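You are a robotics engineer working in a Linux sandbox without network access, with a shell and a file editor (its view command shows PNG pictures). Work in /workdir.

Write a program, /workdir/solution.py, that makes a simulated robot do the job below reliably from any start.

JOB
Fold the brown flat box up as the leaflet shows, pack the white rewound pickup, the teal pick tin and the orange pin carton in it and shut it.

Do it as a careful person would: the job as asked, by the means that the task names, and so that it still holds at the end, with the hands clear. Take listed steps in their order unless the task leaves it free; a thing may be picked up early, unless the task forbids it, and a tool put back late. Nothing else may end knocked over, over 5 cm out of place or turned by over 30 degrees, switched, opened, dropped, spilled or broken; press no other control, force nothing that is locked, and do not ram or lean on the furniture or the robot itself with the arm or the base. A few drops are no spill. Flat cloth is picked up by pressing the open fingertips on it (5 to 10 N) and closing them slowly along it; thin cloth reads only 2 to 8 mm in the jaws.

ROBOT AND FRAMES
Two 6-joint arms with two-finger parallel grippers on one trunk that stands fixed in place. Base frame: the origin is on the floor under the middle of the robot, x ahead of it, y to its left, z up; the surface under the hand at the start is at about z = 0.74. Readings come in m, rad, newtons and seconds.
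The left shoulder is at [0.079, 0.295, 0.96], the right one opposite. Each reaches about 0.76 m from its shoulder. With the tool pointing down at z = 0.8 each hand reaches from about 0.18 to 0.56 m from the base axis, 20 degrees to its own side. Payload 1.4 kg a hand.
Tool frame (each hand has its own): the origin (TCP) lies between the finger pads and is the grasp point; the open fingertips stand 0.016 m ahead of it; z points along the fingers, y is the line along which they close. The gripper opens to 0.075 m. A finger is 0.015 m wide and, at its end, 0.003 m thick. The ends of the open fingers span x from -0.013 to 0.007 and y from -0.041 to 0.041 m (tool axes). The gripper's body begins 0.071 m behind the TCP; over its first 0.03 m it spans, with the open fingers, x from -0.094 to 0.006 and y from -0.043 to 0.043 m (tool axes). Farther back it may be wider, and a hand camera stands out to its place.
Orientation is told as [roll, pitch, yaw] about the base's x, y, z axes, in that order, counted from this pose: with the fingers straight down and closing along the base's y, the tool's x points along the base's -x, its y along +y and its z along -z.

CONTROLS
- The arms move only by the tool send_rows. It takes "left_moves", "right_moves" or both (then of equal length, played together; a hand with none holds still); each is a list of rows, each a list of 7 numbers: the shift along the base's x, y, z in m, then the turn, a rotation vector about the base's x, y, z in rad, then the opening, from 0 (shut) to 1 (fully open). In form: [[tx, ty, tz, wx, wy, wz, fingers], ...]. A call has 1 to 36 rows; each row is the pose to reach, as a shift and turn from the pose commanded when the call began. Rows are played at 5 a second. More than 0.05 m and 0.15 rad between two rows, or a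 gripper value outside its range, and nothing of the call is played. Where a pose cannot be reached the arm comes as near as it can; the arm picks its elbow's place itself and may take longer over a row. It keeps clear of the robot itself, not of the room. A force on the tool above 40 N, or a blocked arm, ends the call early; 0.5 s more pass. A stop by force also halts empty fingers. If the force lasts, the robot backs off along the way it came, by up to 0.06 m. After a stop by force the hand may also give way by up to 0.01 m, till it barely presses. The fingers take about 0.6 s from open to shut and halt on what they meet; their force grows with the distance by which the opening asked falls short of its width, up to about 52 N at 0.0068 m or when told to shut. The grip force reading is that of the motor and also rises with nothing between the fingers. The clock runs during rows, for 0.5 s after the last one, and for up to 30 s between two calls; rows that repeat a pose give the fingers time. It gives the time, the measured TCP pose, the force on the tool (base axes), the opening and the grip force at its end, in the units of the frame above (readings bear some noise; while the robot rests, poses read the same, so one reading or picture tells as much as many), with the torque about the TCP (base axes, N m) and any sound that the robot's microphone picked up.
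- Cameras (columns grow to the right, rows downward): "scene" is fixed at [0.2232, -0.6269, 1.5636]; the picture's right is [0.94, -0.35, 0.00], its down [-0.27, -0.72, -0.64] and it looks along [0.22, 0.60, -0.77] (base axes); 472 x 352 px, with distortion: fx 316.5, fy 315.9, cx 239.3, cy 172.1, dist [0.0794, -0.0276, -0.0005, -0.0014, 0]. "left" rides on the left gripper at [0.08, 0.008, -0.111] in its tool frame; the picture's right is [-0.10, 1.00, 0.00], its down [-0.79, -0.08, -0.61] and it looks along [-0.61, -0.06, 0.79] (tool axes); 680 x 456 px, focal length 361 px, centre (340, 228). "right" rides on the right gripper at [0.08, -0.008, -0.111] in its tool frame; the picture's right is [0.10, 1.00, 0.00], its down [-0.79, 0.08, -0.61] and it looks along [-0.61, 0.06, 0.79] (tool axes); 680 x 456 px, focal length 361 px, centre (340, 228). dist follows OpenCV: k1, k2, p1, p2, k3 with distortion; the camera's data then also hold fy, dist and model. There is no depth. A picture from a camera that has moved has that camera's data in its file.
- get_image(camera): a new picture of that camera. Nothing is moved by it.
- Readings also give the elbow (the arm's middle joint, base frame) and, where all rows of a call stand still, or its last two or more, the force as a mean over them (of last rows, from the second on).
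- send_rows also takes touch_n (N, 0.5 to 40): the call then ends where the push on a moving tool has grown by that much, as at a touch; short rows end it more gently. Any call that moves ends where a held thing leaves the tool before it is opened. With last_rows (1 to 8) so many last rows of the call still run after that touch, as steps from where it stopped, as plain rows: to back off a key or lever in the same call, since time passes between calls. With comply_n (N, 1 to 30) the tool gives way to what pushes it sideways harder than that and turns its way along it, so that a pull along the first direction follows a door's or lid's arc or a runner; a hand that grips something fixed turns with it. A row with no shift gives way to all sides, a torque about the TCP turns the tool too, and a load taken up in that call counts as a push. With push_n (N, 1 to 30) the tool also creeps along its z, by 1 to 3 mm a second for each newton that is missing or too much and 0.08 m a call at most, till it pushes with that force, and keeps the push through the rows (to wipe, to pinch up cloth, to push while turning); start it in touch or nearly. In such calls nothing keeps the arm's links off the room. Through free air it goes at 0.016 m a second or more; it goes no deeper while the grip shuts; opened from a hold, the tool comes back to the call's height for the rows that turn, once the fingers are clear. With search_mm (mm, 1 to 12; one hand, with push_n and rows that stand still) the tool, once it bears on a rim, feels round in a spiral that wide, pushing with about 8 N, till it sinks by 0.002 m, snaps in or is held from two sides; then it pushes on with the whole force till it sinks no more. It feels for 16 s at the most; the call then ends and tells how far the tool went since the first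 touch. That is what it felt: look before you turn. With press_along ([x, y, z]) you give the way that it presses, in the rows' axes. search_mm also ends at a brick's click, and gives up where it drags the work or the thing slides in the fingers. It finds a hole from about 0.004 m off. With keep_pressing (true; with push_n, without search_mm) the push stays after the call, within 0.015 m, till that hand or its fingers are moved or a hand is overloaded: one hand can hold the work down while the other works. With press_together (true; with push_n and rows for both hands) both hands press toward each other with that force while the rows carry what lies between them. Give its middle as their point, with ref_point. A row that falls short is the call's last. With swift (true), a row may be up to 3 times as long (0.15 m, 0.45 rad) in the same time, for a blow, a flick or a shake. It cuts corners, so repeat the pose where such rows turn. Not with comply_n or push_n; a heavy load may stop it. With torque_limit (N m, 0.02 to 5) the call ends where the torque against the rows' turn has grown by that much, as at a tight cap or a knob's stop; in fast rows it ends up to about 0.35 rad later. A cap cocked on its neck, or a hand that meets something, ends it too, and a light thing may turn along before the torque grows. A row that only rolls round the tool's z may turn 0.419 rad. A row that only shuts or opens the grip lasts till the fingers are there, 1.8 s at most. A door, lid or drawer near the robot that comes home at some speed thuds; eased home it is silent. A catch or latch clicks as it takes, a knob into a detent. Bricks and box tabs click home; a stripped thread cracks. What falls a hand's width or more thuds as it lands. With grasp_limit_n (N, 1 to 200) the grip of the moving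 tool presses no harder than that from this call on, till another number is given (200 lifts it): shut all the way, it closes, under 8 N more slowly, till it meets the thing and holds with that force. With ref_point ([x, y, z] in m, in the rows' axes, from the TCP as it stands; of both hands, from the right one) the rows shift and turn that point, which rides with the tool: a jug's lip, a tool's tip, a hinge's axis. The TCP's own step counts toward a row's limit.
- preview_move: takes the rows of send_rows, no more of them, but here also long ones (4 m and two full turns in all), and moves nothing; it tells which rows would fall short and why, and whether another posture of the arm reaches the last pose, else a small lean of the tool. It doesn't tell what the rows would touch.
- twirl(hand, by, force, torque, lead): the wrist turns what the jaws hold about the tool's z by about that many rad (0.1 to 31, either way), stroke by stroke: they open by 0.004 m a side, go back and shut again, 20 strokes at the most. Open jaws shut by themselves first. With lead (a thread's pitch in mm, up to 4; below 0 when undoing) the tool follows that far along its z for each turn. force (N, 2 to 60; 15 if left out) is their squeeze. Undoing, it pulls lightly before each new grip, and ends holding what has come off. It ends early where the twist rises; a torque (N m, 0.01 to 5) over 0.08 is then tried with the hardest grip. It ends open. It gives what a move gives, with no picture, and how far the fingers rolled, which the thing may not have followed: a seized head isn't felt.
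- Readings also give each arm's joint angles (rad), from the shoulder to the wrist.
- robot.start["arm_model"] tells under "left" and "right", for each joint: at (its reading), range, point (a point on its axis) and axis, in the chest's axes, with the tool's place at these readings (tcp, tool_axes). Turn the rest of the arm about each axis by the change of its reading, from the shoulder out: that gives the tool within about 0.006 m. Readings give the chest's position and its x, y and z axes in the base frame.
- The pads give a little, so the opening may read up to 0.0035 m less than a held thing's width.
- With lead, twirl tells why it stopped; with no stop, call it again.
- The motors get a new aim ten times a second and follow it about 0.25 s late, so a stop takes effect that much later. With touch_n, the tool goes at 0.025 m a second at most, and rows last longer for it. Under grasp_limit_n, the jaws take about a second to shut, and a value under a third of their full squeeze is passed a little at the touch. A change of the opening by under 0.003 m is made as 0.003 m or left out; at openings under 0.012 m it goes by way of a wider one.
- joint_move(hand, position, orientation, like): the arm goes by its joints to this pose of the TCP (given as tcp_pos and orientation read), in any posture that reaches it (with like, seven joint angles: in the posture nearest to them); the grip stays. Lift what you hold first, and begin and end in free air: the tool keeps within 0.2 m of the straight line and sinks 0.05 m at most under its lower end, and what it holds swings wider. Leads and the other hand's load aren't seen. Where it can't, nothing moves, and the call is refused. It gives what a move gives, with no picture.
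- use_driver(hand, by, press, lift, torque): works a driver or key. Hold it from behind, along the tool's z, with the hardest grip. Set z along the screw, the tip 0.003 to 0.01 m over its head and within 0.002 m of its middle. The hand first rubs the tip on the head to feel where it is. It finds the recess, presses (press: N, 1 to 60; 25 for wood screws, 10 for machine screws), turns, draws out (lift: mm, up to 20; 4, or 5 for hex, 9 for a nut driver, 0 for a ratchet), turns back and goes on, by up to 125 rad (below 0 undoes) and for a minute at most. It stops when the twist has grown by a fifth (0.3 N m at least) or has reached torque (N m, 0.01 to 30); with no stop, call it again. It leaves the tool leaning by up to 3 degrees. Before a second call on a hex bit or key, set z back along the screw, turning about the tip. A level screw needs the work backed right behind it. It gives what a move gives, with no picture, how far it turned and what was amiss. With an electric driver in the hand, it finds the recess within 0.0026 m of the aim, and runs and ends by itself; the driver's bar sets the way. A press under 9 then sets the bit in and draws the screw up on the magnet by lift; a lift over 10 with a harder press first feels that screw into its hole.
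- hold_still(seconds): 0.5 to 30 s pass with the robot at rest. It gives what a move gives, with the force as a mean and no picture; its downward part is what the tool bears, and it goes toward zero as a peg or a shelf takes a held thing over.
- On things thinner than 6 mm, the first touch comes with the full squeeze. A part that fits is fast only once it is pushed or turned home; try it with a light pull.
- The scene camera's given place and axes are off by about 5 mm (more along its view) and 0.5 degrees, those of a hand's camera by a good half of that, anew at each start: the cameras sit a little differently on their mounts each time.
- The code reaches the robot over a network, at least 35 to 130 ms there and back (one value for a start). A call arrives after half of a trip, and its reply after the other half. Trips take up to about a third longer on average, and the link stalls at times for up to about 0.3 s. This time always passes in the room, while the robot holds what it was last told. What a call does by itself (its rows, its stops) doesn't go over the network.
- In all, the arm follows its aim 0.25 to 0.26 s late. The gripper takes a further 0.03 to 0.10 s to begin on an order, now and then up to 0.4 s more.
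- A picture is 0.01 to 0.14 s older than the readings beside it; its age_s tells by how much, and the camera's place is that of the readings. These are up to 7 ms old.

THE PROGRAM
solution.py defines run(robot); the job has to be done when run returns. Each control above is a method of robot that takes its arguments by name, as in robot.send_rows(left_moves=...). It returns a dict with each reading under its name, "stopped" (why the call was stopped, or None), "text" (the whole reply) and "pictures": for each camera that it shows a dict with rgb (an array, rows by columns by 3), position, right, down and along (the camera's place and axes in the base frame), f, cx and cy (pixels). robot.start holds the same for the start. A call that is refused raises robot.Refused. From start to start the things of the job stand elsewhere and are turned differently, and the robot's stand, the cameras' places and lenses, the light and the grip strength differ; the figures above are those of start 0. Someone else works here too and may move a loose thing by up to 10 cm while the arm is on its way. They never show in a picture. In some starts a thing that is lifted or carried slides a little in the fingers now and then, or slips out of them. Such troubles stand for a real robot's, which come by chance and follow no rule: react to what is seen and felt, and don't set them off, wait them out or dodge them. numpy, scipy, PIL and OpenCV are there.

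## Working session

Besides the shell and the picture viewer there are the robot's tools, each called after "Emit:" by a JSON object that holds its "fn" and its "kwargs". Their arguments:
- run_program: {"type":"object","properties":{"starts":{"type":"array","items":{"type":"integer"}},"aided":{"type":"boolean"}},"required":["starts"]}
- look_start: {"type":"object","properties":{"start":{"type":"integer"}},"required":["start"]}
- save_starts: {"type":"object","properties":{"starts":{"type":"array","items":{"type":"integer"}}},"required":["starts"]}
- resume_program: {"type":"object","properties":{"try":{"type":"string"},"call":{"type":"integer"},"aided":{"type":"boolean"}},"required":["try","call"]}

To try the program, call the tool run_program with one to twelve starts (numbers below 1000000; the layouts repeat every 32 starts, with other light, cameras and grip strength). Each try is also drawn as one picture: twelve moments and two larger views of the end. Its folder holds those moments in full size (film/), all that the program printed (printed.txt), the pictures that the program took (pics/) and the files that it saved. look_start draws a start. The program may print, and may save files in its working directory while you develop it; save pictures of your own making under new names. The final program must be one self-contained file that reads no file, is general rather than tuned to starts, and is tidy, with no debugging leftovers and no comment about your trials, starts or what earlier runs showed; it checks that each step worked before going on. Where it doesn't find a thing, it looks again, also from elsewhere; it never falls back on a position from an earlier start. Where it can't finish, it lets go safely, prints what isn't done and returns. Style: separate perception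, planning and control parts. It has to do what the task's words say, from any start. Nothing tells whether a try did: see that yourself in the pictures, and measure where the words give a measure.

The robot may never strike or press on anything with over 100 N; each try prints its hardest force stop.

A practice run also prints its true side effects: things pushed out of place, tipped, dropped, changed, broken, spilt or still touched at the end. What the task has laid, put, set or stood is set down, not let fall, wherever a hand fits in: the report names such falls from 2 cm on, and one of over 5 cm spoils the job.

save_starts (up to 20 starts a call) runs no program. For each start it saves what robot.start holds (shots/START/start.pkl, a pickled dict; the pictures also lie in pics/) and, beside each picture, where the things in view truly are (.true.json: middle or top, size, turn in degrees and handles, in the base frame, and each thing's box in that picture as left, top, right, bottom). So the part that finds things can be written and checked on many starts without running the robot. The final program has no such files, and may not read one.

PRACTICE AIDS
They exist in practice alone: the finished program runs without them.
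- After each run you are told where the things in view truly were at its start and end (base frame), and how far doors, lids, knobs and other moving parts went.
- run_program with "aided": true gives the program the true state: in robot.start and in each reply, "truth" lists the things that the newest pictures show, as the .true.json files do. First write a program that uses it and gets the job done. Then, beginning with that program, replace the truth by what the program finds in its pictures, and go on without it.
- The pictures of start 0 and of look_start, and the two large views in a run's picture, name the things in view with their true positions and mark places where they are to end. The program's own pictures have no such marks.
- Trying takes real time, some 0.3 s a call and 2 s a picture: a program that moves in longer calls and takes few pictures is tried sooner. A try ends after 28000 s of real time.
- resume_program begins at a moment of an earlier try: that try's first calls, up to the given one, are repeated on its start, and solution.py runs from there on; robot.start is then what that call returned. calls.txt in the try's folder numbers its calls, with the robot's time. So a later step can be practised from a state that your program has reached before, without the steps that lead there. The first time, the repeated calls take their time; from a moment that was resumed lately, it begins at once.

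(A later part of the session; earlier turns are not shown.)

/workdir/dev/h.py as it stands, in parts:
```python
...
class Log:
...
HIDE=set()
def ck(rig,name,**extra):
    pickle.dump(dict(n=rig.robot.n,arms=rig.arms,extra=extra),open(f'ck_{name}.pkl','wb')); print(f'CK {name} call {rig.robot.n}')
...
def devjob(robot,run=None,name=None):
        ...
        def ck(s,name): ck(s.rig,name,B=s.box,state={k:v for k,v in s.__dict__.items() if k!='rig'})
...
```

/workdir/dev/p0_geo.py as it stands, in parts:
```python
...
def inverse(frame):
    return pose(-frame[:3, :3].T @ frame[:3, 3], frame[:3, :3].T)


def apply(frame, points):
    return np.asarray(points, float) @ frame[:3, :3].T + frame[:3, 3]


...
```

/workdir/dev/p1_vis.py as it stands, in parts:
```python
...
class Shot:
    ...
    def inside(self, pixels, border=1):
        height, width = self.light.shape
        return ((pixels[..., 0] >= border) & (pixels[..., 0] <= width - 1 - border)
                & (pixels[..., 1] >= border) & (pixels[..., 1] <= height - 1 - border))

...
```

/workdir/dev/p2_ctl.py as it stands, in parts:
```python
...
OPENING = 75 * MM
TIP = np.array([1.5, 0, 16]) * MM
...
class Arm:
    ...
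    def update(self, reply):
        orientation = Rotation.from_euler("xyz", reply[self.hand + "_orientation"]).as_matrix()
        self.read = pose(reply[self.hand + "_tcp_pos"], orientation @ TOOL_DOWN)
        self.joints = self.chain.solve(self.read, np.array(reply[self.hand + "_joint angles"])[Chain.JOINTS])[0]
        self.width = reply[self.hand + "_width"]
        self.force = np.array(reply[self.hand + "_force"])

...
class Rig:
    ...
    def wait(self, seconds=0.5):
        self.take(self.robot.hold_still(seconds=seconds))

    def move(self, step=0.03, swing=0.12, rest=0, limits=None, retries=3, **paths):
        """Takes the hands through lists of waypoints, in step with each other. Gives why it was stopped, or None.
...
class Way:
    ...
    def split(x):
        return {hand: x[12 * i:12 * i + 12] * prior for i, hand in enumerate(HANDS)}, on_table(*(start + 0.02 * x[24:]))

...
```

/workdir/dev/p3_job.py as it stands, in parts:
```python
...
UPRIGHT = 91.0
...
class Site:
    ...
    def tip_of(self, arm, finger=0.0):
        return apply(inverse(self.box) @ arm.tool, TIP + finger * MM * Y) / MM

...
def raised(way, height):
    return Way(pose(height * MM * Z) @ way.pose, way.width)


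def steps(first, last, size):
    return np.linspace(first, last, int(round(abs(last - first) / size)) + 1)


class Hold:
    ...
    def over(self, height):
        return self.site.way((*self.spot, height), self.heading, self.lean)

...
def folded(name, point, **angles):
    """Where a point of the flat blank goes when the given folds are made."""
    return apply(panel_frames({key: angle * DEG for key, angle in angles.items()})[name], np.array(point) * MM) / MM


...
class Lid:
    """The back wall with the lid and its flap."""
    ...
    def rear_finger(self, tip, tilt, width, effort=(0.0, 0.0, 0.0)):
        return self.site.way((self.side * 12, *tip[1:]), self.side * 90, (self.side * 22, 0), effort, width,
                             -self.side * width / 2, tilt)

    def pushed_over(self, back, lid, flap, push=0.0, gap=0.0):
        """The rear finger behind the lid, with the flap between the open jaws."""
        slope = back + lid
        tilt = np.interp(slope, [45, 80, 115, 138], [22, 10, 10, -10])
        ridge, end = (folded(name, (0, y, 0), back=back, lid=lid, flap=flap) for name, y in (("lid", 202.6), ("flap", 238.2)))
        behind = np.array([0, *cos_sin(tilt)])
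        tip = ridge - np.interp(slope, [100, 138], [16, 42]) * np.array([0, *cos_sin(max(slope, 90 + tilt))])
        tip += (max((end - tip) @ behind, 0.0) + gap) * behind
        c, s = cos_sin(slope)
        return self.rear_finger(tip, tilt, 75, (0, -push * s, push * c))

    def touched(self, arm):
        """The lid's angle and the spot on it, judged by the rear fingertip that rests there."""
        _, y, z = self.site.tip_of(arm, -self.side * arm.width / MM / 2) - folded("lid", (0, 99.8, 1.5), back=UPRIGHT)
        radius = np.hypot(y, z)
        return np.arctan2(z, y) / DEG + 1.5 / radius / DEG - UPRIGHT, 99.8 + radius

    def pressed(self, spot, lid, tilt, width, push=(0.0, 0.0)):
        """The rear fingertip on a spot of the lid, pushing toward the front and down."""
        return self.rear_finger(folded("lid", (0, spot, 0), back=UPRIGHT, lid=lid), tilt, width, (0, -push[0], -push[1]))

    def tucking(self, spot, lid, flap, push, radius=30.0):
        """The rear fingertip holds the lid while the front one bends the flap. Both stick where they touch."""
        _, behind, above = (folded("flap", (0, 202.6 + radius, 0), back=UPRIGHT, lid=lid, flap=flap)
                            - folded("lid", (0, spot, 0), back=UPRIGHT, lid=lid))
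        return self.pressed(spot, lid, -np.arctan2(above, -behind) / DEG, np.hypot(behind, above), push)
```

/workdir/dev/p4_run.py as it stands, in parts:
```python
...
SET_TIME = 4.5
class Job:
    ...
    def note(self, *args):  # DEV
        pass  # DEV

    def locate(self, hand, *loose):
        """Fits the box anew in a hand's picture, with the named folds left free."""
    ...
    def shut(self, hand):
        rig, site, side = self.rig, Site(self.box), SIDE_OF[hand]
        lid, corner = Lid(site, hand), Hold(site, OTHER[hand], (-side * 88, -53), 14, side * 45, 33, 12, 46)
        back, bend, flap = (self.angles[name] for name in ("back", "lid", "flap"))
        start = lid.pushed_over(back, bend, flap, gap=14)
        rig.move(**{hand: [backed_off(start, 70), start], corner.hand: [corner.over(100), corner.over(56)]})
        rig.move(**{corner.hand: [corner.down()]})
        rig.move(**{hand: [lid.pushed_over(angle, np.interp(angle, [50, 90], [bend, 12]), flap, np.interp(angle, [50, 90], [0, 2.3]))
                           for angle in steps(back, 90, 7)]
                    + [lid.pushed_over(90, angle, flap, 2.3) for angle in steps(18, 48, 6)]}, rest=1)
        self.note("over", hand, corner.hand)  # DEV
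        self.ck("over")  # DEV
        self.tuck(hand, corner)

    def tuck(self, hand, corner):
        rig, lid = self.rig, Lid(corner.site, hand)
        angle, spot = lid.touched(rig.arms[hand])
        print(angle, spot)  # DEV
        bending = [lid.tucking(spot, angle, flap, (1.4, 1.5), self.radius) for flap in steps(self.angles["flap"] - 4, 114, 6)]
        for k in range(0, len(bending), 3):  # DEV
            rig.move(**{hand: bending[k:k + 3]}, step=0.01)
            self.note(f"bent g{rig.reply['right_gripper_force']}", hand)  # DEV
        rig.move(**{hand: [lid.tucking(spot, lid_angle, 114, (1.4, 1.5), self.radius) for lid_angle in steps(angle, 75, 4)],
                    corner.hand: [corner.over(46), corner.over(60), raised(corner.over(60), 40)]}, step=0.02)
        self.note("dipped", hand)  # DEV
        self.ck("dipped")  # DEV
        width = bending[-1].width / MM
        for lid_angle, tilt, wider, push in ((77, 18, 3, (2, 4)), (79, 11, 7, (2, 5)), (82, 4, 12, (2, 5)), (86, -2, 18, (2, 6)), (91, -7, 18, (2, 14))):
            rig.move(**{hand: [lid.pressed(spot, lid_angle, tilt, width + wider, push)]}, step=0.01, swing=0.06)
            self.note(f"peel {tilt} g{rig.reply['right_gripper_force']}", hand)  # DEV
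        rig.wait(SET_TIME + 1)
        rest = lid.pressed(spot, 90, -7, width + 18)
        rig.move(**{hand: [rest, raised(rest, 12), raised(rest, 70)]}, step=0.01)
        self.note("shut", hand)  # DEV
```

Emit:
{"fn": "resume_program", "kwargs": {"try": "043_start23", "call": 123, "aided": true}}

```text
start 23: the program ran to its end; ended at 409 s after 22 calls; force stops 0; side effects: none; picture: runs/054_start23/film.png
truly, at the start (base frame, m): brown flat box middle [0.388, -0.02, 0.741], turned -92.0 degrees; white rewound pickup middle [0.276, 0.185, 0.749], turned 19.0 degrees; brown flat box inside top [0.39, -0.02, 0.743], turned -92.0 degrees; teal pick tin middle [0.32, -0.238, 0.748], turned 25.0 degrees; orange pin carton middle [0.537, -0.254, 0.748], turned -43.0 degrees; brown flat box left front ear middle [0.311, 0.1, 0.741], turned to -0.0 degrees (shut 90.0, open 0.0); brown flat box inner wall middle [0.261, -0.016, 0.741], turned to -0.0 degrees (shut 90.0, open 0.0); brown flat box wall top middle [0.285, -0.017, 0.741], turned to -0.0 degrees (shut 90.0, open 0.0); brown flat box front wall middle [0.31, -0.018, 0.741], turned to -0.0 degrees (shut 90.0, open 0.0); brown flat box left side middle [0.392, 0.098, 0.741], turned to 0.0 degrees (shut 90.0, open 0.0); brown flat box right front ear middle [0.304, -0.136, 0.741], turned to -0.0 degrees (shut 90.0, open 0.0); brown flat box right side middle [0.384, -0.138, 0.741], turned to 0.0 degrees (shut 90.0, open 0.0); brown flat box left back ear middle [0.469, 0.095, 0.741], turned to 0.0 degrees (shut 90.0, open 0.0); brown flat box back wall middle [0.466, -0.023, 0.741], turned to -0.0 degrees (shut 90.0, open 0.0); brown flat box right back ear middle [0.462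, -0.14, 0.741], turned to 0.0 degrees (shut 90.0, open 0.0); small valve middle [0.358, -0.379, 0.778], turned -90.0 degrees
truly, at the end (base frame, m): brown flat box middle [0.368, -0.029, 0.741], turned -92.0 degrees; white rewound pickup middle [0.276, 0.185, 0.749], turned 19.0 degrees; brown flat box inside top [0.37, -0.029, 0.743], turned -92.0 degrees; teal pick tin middle [0.32, -0.238, 0.748], turned 25.0 degrees; orange pin carton middle [0.537, -0.254, 0.748], turned -43.0 degrees; brown flat box lid middle [0.375, -0.029, 0.781], turned to 96.3 degrees (shut 90.0, open 0.0); brown flat box left side middle [0.372, 0.068, 0.763], turned to 89.9 degrees (shut 90.0, open 0.0); brown flat box left lid wing middle [0.377, 0.06, 0.766], turned to 100.5 degrees (shut 90.0, open 0.0); brown flat box wall top middle [0.315, -0.027, 0.784], turned to 93.1 degrees (shut 90.0, open 0.0); brown flat box inner wall middle [0.319, -0.027, 0.763], turned to 86.0 degrees (shut 90.0, open 0.0); brown flat box lid flap middle [0.323, -0.027, 0.761], turned to 83.1 degrees (shut 90.0, open 0.0); brown flat box front wall middle [0.312, -0.026, 0.763], turned to 89.3 degrees (shut 90.0, open 0.0); brown flat box left back ear middle [0.424, 0.042, 0.763], turned to 89.4 degrees (shut 90.0, open 0.0); brown flat box back wall middle [0.426, -0.031, 0.763], turned to 87.3 degrees (shut 90.0, open 0.0); brown flat box right lid wing middle [0.371, -0.12, 0.766], turned to 90.9 degrees (shut 90.0, open 0.0); brown flat box right side middle [0.365, -0.125, 0.763], turned to 89.9 degrees (shut 90.0, open 0.0)
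truly, parts that move: brown flat box left front ear turns from 90 (shut) to 0 (open) degrees: -0 at the start, -0 to -0 on the way, -0 at the end; brown flat box inner wall turns from 90 (shut) to 0 (open) degrees: -0 at the start, -0 to 99.8 on the way, 86 at the end; brown flat box wall top turns from 90 (shut) to 0 (open) degrees: -0 at the start, -0 to 93.8 on the way, 93.1 at the end; brown flat box front wall turns from 90 (shut) to 0 (open) degrees: -0 at the start, -0 to 90.6 on the way, 89.3 at the end; brown flat box left side turns from 90 (shut) to 0 (open) degrees: 0 at the start, 0 to 90 on the way, 89.9 at the end; brown flat box right front ear turns from 90 (shut) to 0 (open) degrees: -0 at the start, -0 to -0 on the way, -0 at the end; brown flat box right side turns from 90 (shut) to 0 (open) degrees: 0 at the start, 0 to 90.1 on the way, 89.9 at the end; brown flat box left back ear turns from 90 (shut) to 0 (open) degrees: 0 at the start, 0 to 90 on the way, 89.4 at the end
{'left side': 90, 'right side': 90, 'left front ear': 90, 'right front ear': 90, 'left back ear': 84, 'right back ear': 84, 'front': 89.5, 'top': 81, 'inner': 98, 'right wing': np.float64(103.43029830997625), 'left wing': np.float64(103.61054853171206), 'back': np.float64(44.708755065429585), 'lid': np.float64(0.7443084294702002)}
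[124] at flap: BW=45 box[388, -24, 742] -90 t0 |r tip[42.1, 158.2, 114.3] P[1.5, -1.1, 1.9] w54
[125] pinched: BW=41 lid=4 flap=46 box[387, -24, 741] -90 t0 |r tip[41.7, 161.2, 116.5] P[1.8, -2.0, 1.5] w3
[126] peak: BW=33 lid=2 flap=120 box[387, -24, 741] -90 t0 |r tip[42.2, 164.2, 85.8] P[-0.6, 1.7, 0.9] w3
[128] flap: BW=41 lid=1 flap=68 box[387, -24, 742] -90 t0 |r tip[80.6, 137.8, 154.5] P[0.8, -1.0, 1.5] w20
CK flap call 129
  fit 186 0.77 [2.8 0.7 0.3] 0.3 {'back': 41, 'lid': 0, 'flap': 72}
[133] over: BW=91 lid=47 flap=68 box[388, -24, 741] -91 t0 |r tip[11.2, -24.8, 93.7] P[-0.1, -1.5, -2.2] w72 |l tip[-91.6, -58.1, 41.9] P[0.6, 0.1, -14.5] w0
CK over call 133
46.80995509020951 161.85037816077053
[134] bent g0.8: BW=91 lid=50 flap=74 box[386, -26, 741] -92 t0 |r tip[11.2, -21.8, 91.5] P[1.0, -0.5, 0.7] w57
[135] bent g0.2: BW=91 lid=54 flap=81 box[386, -26, 741] -92 t0 |r tip[12.4, -23.2, 87.2] P[0.8, 0.7, -0.3] w50
[136] bent g0.7: BW=90 lid=57 flap=95 box[386, -26, 741] -92 t0 |r tip[13.5, -21.6, 83.5] P[0.2, 1.7, -1.8] w42
[137] dipped: BW=85 lid=79 flap=99 box[395, -24, 741] -91 t0 |r tip[10.0, -21.9, 52.4] P[-1.5, 1.6, -6.1] w42
CK dipped call 137
[138] peel 18 g0.0: BW=86 lid=83 flap=93 box[388, -26, 741] -91 t0 |r tip[11.7, -27.0, 50.3] P[1.7, -4.6, 0.9] w45
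[139] peel 11 g0.1: BW=86 lid=85 flap=92 box[384, -26, 741] -91 t0 |r tip[12.0, -30.2, 49.6] P[1.4, -3.8, 0.2] w48
[140] peel 4 g0.1: BW=87 lid=90 flap=89 box[374, -28, 741] -91 t0 |r tip[14.9, -36.4, 47.6] P[0.9, -3.0, 0.9] w55
[141] peel -2 g0.1: BW=88 lid=96 flap=84 box[368, -29, 742] -92 t0 |r tip[15.6, -39.5, 45.2] P[0.5, -2.4, 0.1] w60
[142] peel -7 g0.0: BW=88 lid=96 flap=84 box[368, -29, 741] -92 t0 |r tip[17.4, -39.8, 44.0] P[-0.2, -2.0, -9.8] w59
[144] shut: BW=87 lid=96 flap=83 box[368, -29, 741] -92 t0 |r tip[11.9, -36.0, 117.2] P[0.4, -0.3, 2.1] w60
[145] end: BW=87 lid=96 flap=83 box[368, -29, 741] -92 t0
```

```bash
cd /workdir/dev; python - <<'E'
s=open('p3_job.py').read()
s=s[:s.index("    def touched(self")]
a=s.index("    def shoehorn") if "    def shoehorn" in s else None
if a: s=s[:a]
s=s.replace("[45, 80, 115, 138], [22, 10, 10, -10]","[45, 80, 115, 148], [22, 10, 10, -8]").replace("[100, 138], [16, 42]","[100, 145], [16, 42]")
s+='''    def touched(self, arm):
        """The lid's angle and the spot on it, judged by the rear fingertip that rests there."""
        _, y, z = self.site.tip_of(arm, -self.side * arm.width / MM / 2) - folded("lid", (0, 99.8, 1.5), back=UPRIGHT)
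        radius = np.hypot(y, z)
        return np.arctan2(z, y) / DEG + 1.5 / radius / DEG - UPRIGHT, 99.8 + radius

    def pressed(self, spot, lid, tilt, width, effort=(0.0, 0.0)):
        """The rear fingertip on a spot of the lid."""
        return self.rear_finger(folded("lid", (0, spot, 0), back=UPRIGHT, lid=lid), tilt, width, (0, *effort))

    def tucking(self, spot, lid, flap, inward):
        """The rear fingertip holds the lid down while the front one pushes the flap toward the inside."""
        _, behind, above = (folded("flap", (0, 230.6, 0), back=UPRIGHT, lid=lid, flap=flap)
                            - folded("lid", (0, spot, 0), back=UPRIGHT, lid=lid))
        return self.pressed(spot, lid, -np.arctan2(above, -behind) / DEG, np.hypot(behind, above), (inward, -1.5))

    def lag(self, arm):
        """How far the hand is short of its aim toward the inside."""
        return (inverse(self.site.box)[:3, :3] @ (apply(arm.aim, TIP) - apply(arm.tool, TIP)))[1] / MM
'''
open('p3_job.py','w').write(s)
s=open('p4_run.py').read()
s=s.replace("steps(18, 48, 6)","steps(18, 56, 6)").replace("(-side * 88, -53), 14","(-side * 90, -55), 16")
s=s[:s.index("    def tuck(self, hand, corner):")]
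s+='''    def tuck(self, hand, corner):
        """Bends the flap in with one fingertip till it is over the inside, lowers it there and presses the lid."""
        rig, arm, lid = self.rig, self.rig.arms[hand], Lid(corner.site, hand)
        angle, spot = lid.touched(arm)
        print(angle, spot)  # DEV
        rest, inward = self.angles["flap"], 1.5
        rig.move(**{hand: [lid.tucking(spot, angle, flap, np.interp(flap, [rest, 118], [-1.4, inward]))
                           for flap in steps(rest - 4, 118, 7)]}, step=0.01)
        for lid_angle in (angle, 64, 68, 72, 76):
            self.note(f"bent {lid.lag(arm):.1f} {inward:.1f} g{rig.reply['right_gripper_force']}", hand)  # DEV
            inward = np.clip(inward + 0.2 * lid.lag(arm), -2, 5)
            rig.move(**{hand: [lid.tucking(spot, lid_angle, 118, inward)]})
        self.note(f"dipped {lid.lag(arm):.1f}", hand)  # DEV
        self.ck("dipped")  # DEV
        width = arm.grip * OPENING / MM
        rig.move(**{hand: [lid.pressed(spot, lid_angle, tilt, width + wider, (0, -4))
                           for lid_angle, tilt, wider in ((77, 18, 5), (79, 10, 11), (82, 3, 17))]}, step=0.01, swing=0.06)
        self.note("peeled", hand)  # DEV
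        rig.move(**{corner.hand: [corner.over(46), corner.over(60), raised(corner.over(60), 40)]})
        rig.move(**{hand: [lid.pressed(spot, 86, -3, 62, (0, -4)), lid.pressed(spot, 90, -7, 62, (0, -10))]}, step=0.01)
        self.note("pressed", hand)  # DEV
        rig.wait(SET_TIME + 1)
        rest = lid.pressed(spot, 90, -7, 62)
        rig.move(**{hand: [rest, raised(rest, 12), raised(rest, 70)]}, step=0.01)
        self.note("shut", hand)  # DEV
'''
open('p4_run.py','w').write(s)
E
cat > /workdir/solution.py <<'E'
import sys; sys.path.insert(0,'/workdir/dev')
from h import *
from p3_job import *
HIDE.update('LS RS lfe rfe lbe rbe FW top IW lw rw'.split())
@main
def run(robot):
    j=devjob(robot,'054_start23','flap'); hand='right'; side=1
    j.locate(hand,'back','lid','flap'); j.angles.update(flap=68,lid=0)
    j.shut(hand); j.rig.wait(10); j.note('end')
E
```

```text
(no output)
```

Emit:
{"fn": "resume_program", "kwargs": {"try": "054_start23", "call": 129, "aided": true}}

```text
start 23: the program ran to its end; ended at 409 s after 16 calls; force stops 0; side effects: none; picture: runs/055_start23/film.png
truly, at the start (base frame, m): brown flat box middle [0.388, -0.02, 0.741], turned -92.0 degrees; white rewound pickup middle [0.276, 0.185, 0.749], turned 19.0 degrees; brown flat box inside top [0.39, -0.02, 0.743], turned -92.0 degrees; teal pick tin middle [0.32, -0.238, 0.748], turned 25.0 degrees; orange pin carton middle [0.537, -0.254, 0.748], turned -43.0 degrees; brown flat box left front ear middle [0.311, 0.1, 0.741], turned to -0.0 degrees (shut 90.0, open 0.0); brown flat box inner wall middle [0.261, -0.016, 0.741], turned to -0.0 degrees (shut 90.0, open 0.0); brown flat box wall top middle [0.285, -0.017, 0.741], turned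 to -0.0 degrees (shut 90.0, open 0.0); brown flat box front wall middle [0.31, -0.018, 0.741], turned to -0.0 degrees (shut 90.0, open 0.0); brown flat box left side middle [0.392, 0.098, 0.741], turned to 0.0 degrees (shut 90.0, open 0.0); brown flat box right front ear middle [0.304, -0.136, 0.741], turned to -0.0 degrees (shut 90.0, open 0.0); brown flat box right side middle [0.384, -0.138, 0.741], turned to 0.0 degrees (shut 90.0, open 0.0); brown flat box left back ear middle [0.469, 0.095, 0.741], turned to 0.0 degrees (shut 90.0, open 0.0); brown flat box back wall middle [0.466, -0.023, 0.741], turned to -0.0 degrees (shut 90.0, open 0.0); brown flat box right back ear middle [0.462, -0.14, 0.741], turned to 0.0 degrees (shut 90.0, open 0.0); small valve middle [0.358, -0.379, 0.778], turned -90.0 degrees
truly, at the end (base frame, m): brown flat box middle [0.386, -0.027, 0.741], turned -90.0 degrees; white rewound pickup middle [0.276, 0.185, 0.749], turned 19.0 degrees; brown flat box inside top [0.388, -0.027, 0.743], turned -90.0 degrees; teal pick tin middle [0.32, -0.238, 0.748], turned 25.0 degrees; orange pin carton middle [0.537, -0.254, 0.748], turned -43.0 degrees; brown flat box wall top middle [0.333, -0.027, 0.785], turned to 81.1 degrees (shut 90.0, open 0.0); brown flat box left front ear middle [0.333, 0.042, 0.763], turned to 89.6 degrees (shut 90.0, open 0.0); brown flat box lid middle [0.393, -0.027, 0.782], turned to 95.0 degrees (shut 90.0, open 0.0); brown flat box left side middle [0.386, 0.07, 0.763], turned to 90.4 degrees (shut 90.0, open 0.0); brown flat box inner wall middle [0.337, -0.027, 0.764], turned to 97.9 degrees (shut 90.0, open 0.0); brown flat box lid flap middle [0.341, -0.027, 0.763], turned to 84.5 degrees (shut 90.0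, open 0.0); brown flat box front wall middle [0.329, -0.027, 0.763], turned to 89.4 degrees (shut 90.0, open 0.0); brown flat box right lid wing middle [0.392, -0.119, 0.767], turned to 90.9 degrees (shut 90.0, open 0.0); brown flat box right side middle [0.387, -0.123, 0.763], turned to 89.7 degrees (shut 90.0, open 0.0); brown flat box back wall middle [0.444, -0.027, 0.763], turned to 87.2 degrees (shut 90.0, open 0.0); brown flat box left back ear middle [0.44, 0.045, 0.763], turned to 89.4 degrees (shut 90.0, open 0.0)
truly, parts that move: brown flat box left front ear turns from 90 (shut) to 0 (open) degrees: -0 at the start, -0 to 89.6 on the way, 89.6 at the end; brown flat box inner wall turns from 90 (shut) to 0 (open) degrees: -0 at the start, -0 to 99.1 on the way, 97.9 at the end; brown flat box wall top turns from 90 (shut) to 0 (open) degrees: -0 at the start, -0 to 81.6 on the way, 81.1 at the end; brown flat box front wall turns from 90 (shut) to 0 (open) degrees: -0 at the start, -0 to 89.6 on the way, 89.4 at the end; brown flat box left side turns from 90 (shut) to 0 (open) degrees: 0 at the start, 0 to 90.4 on the way, 90.4 at the end; brown flat box right front ear turns from 90 (shut) to 0 (open) degrees: -0 at the start, -0 to -0 on the way, -0 at the end; brown flat box right side turns from 90 (shut) to 0 (open) degrees: 0 at the start, 0 to 89.7 on the way, 89.7 at the end; brown flat box left back ear turns from 90 (shut) to 0 (open) degrees: 0 at the start, 0 to 89.4 on the way, 89.4 at the end
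  fit 188 0.77 [3.4 0.7 0.3] 0.4 {'back': 41, 'lid': 0, 'flap': 71}
[133] over: BW=91 lid=58 flap=68 box[388, -25, 741] -90 t0 |r tip[11.7, -32.9, 84.0] P[0.5, -1.1, -0.2] w72 |l tip[-96.3, -62.7, 38.3] P[-0.2, 0.2, -14.3] w0
CK over call 133
56.994610809727845 163.0307326292393
[134] bent 4.2 1.5 g0.8: BW=84 lid=72 flap=98 box[388, -25, 741] -90 t0 |r tip[13.3, -20.1, 73.0] P[-0.8, 2.8, -2.1] w38
[135] bent 3.1 2.3 g1.1: BW=84 lid=72 flap=98 box[388, -25, 741] -90 t0 |r tip[13.5, -19.0, 73.3] P[0.1, 2.7, -0.5] w38
[136] bent 1.9 3.0 g1.4: BW=85 lid=76 flap=103 box[388, -25, 741] -90 t0 |r tip[13.9, -21.0, 64.6] P[-0.5, 3.4, -1.3] w38
[137] bent 1.8 3.3 g1.0: BW=85 lid=79 flap=103 box[389, -25, 741] -90 t0 |r tip[13.9, -22.3, 60.3] P[-0.8, 4.4, -2.9] w38
[138] bent 1.5 3.7 g1.2: BW=86 lid=82 flap=104 box[389, -25, 741] -90 t0 |r tip[13.7, -22.9, 55.5] P[-1.6, 6.1, -4.7] w38
[139] dipped 0.3: BW=86 lid=84 flap=104 box[390, -25, 741] -89 t0 |r tip[14.4, -22.3, 51.4] P[-2.9, 9.2, -7.6] w38
CK dipped call 139
[140] peeled: BW=89 lid=84 flap=94 box[390, -26, 742] -90 t0 |r tip[12.9, -27.5, 50.9] P[-0.2, -2.7, -0.4] w57
[142] pressed: BW=89 lid=95 flap=85 box[387, -27, 741] -90 t0 |r tip[15.6, -32.3, 44.2] P[-0.1, -2.3, -3.6] w62
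[144] shut: BW=87 lid=95 flap=84 box[386, -27, 741] -90 t0 |r tip[13.1, -37.8, 117.6] P[-0.3, -0.4, 1.3] w62
[145] end: BW=87 lid=95 flap=84 box[386, -27, 741] -90 t0
```

```bash
cd /workdir; wc -l dev/*.py; cat solution.py
```

```text
   29 dev/ba.py
   65 dev/base.py
   22 dev/cal1.py
   27 dev/clear.py
   14 dev/col.py
   35 dev/fake.py
   66 dev/flat.py
   17 dev/g1.py
   83 dev/h.py
   13 dev/k1.py
    6 dev/lg.py
   21 dev/m0.py
    9 dev/m1.py
   15 dev/m2.py
   11 dev/mont.py
  198 dev/p0_geo.py
  221 dev/p1_vis.py
  234 dev/p2_ctl.py
  252 dev/p3_job.py
  237 dev/p4_run.py
   16 dev/r1.py
   29 dev/stiff.py
   15 dev/t_find.py
   19 dev/top.py
    9 dev/trace.py
    8 dev/zoom.py
 1671 total
import sys; sys.path.insert(0,'/workdir/dev')
from h import *
from p3_job import *
HIDE.update('LS RS lfe rfe lbe rbe FW top IW lw rw'.split())
@main
def run(robot):
    j=devjob(robot,'054_start23','flap'); hand='right'; side=1
    j.locate(hand,'back','lid','flap'); j.angles.update(flap=68,lid=0)
    j.shut(hand); j.rig.wait(10); j.note('end')
```

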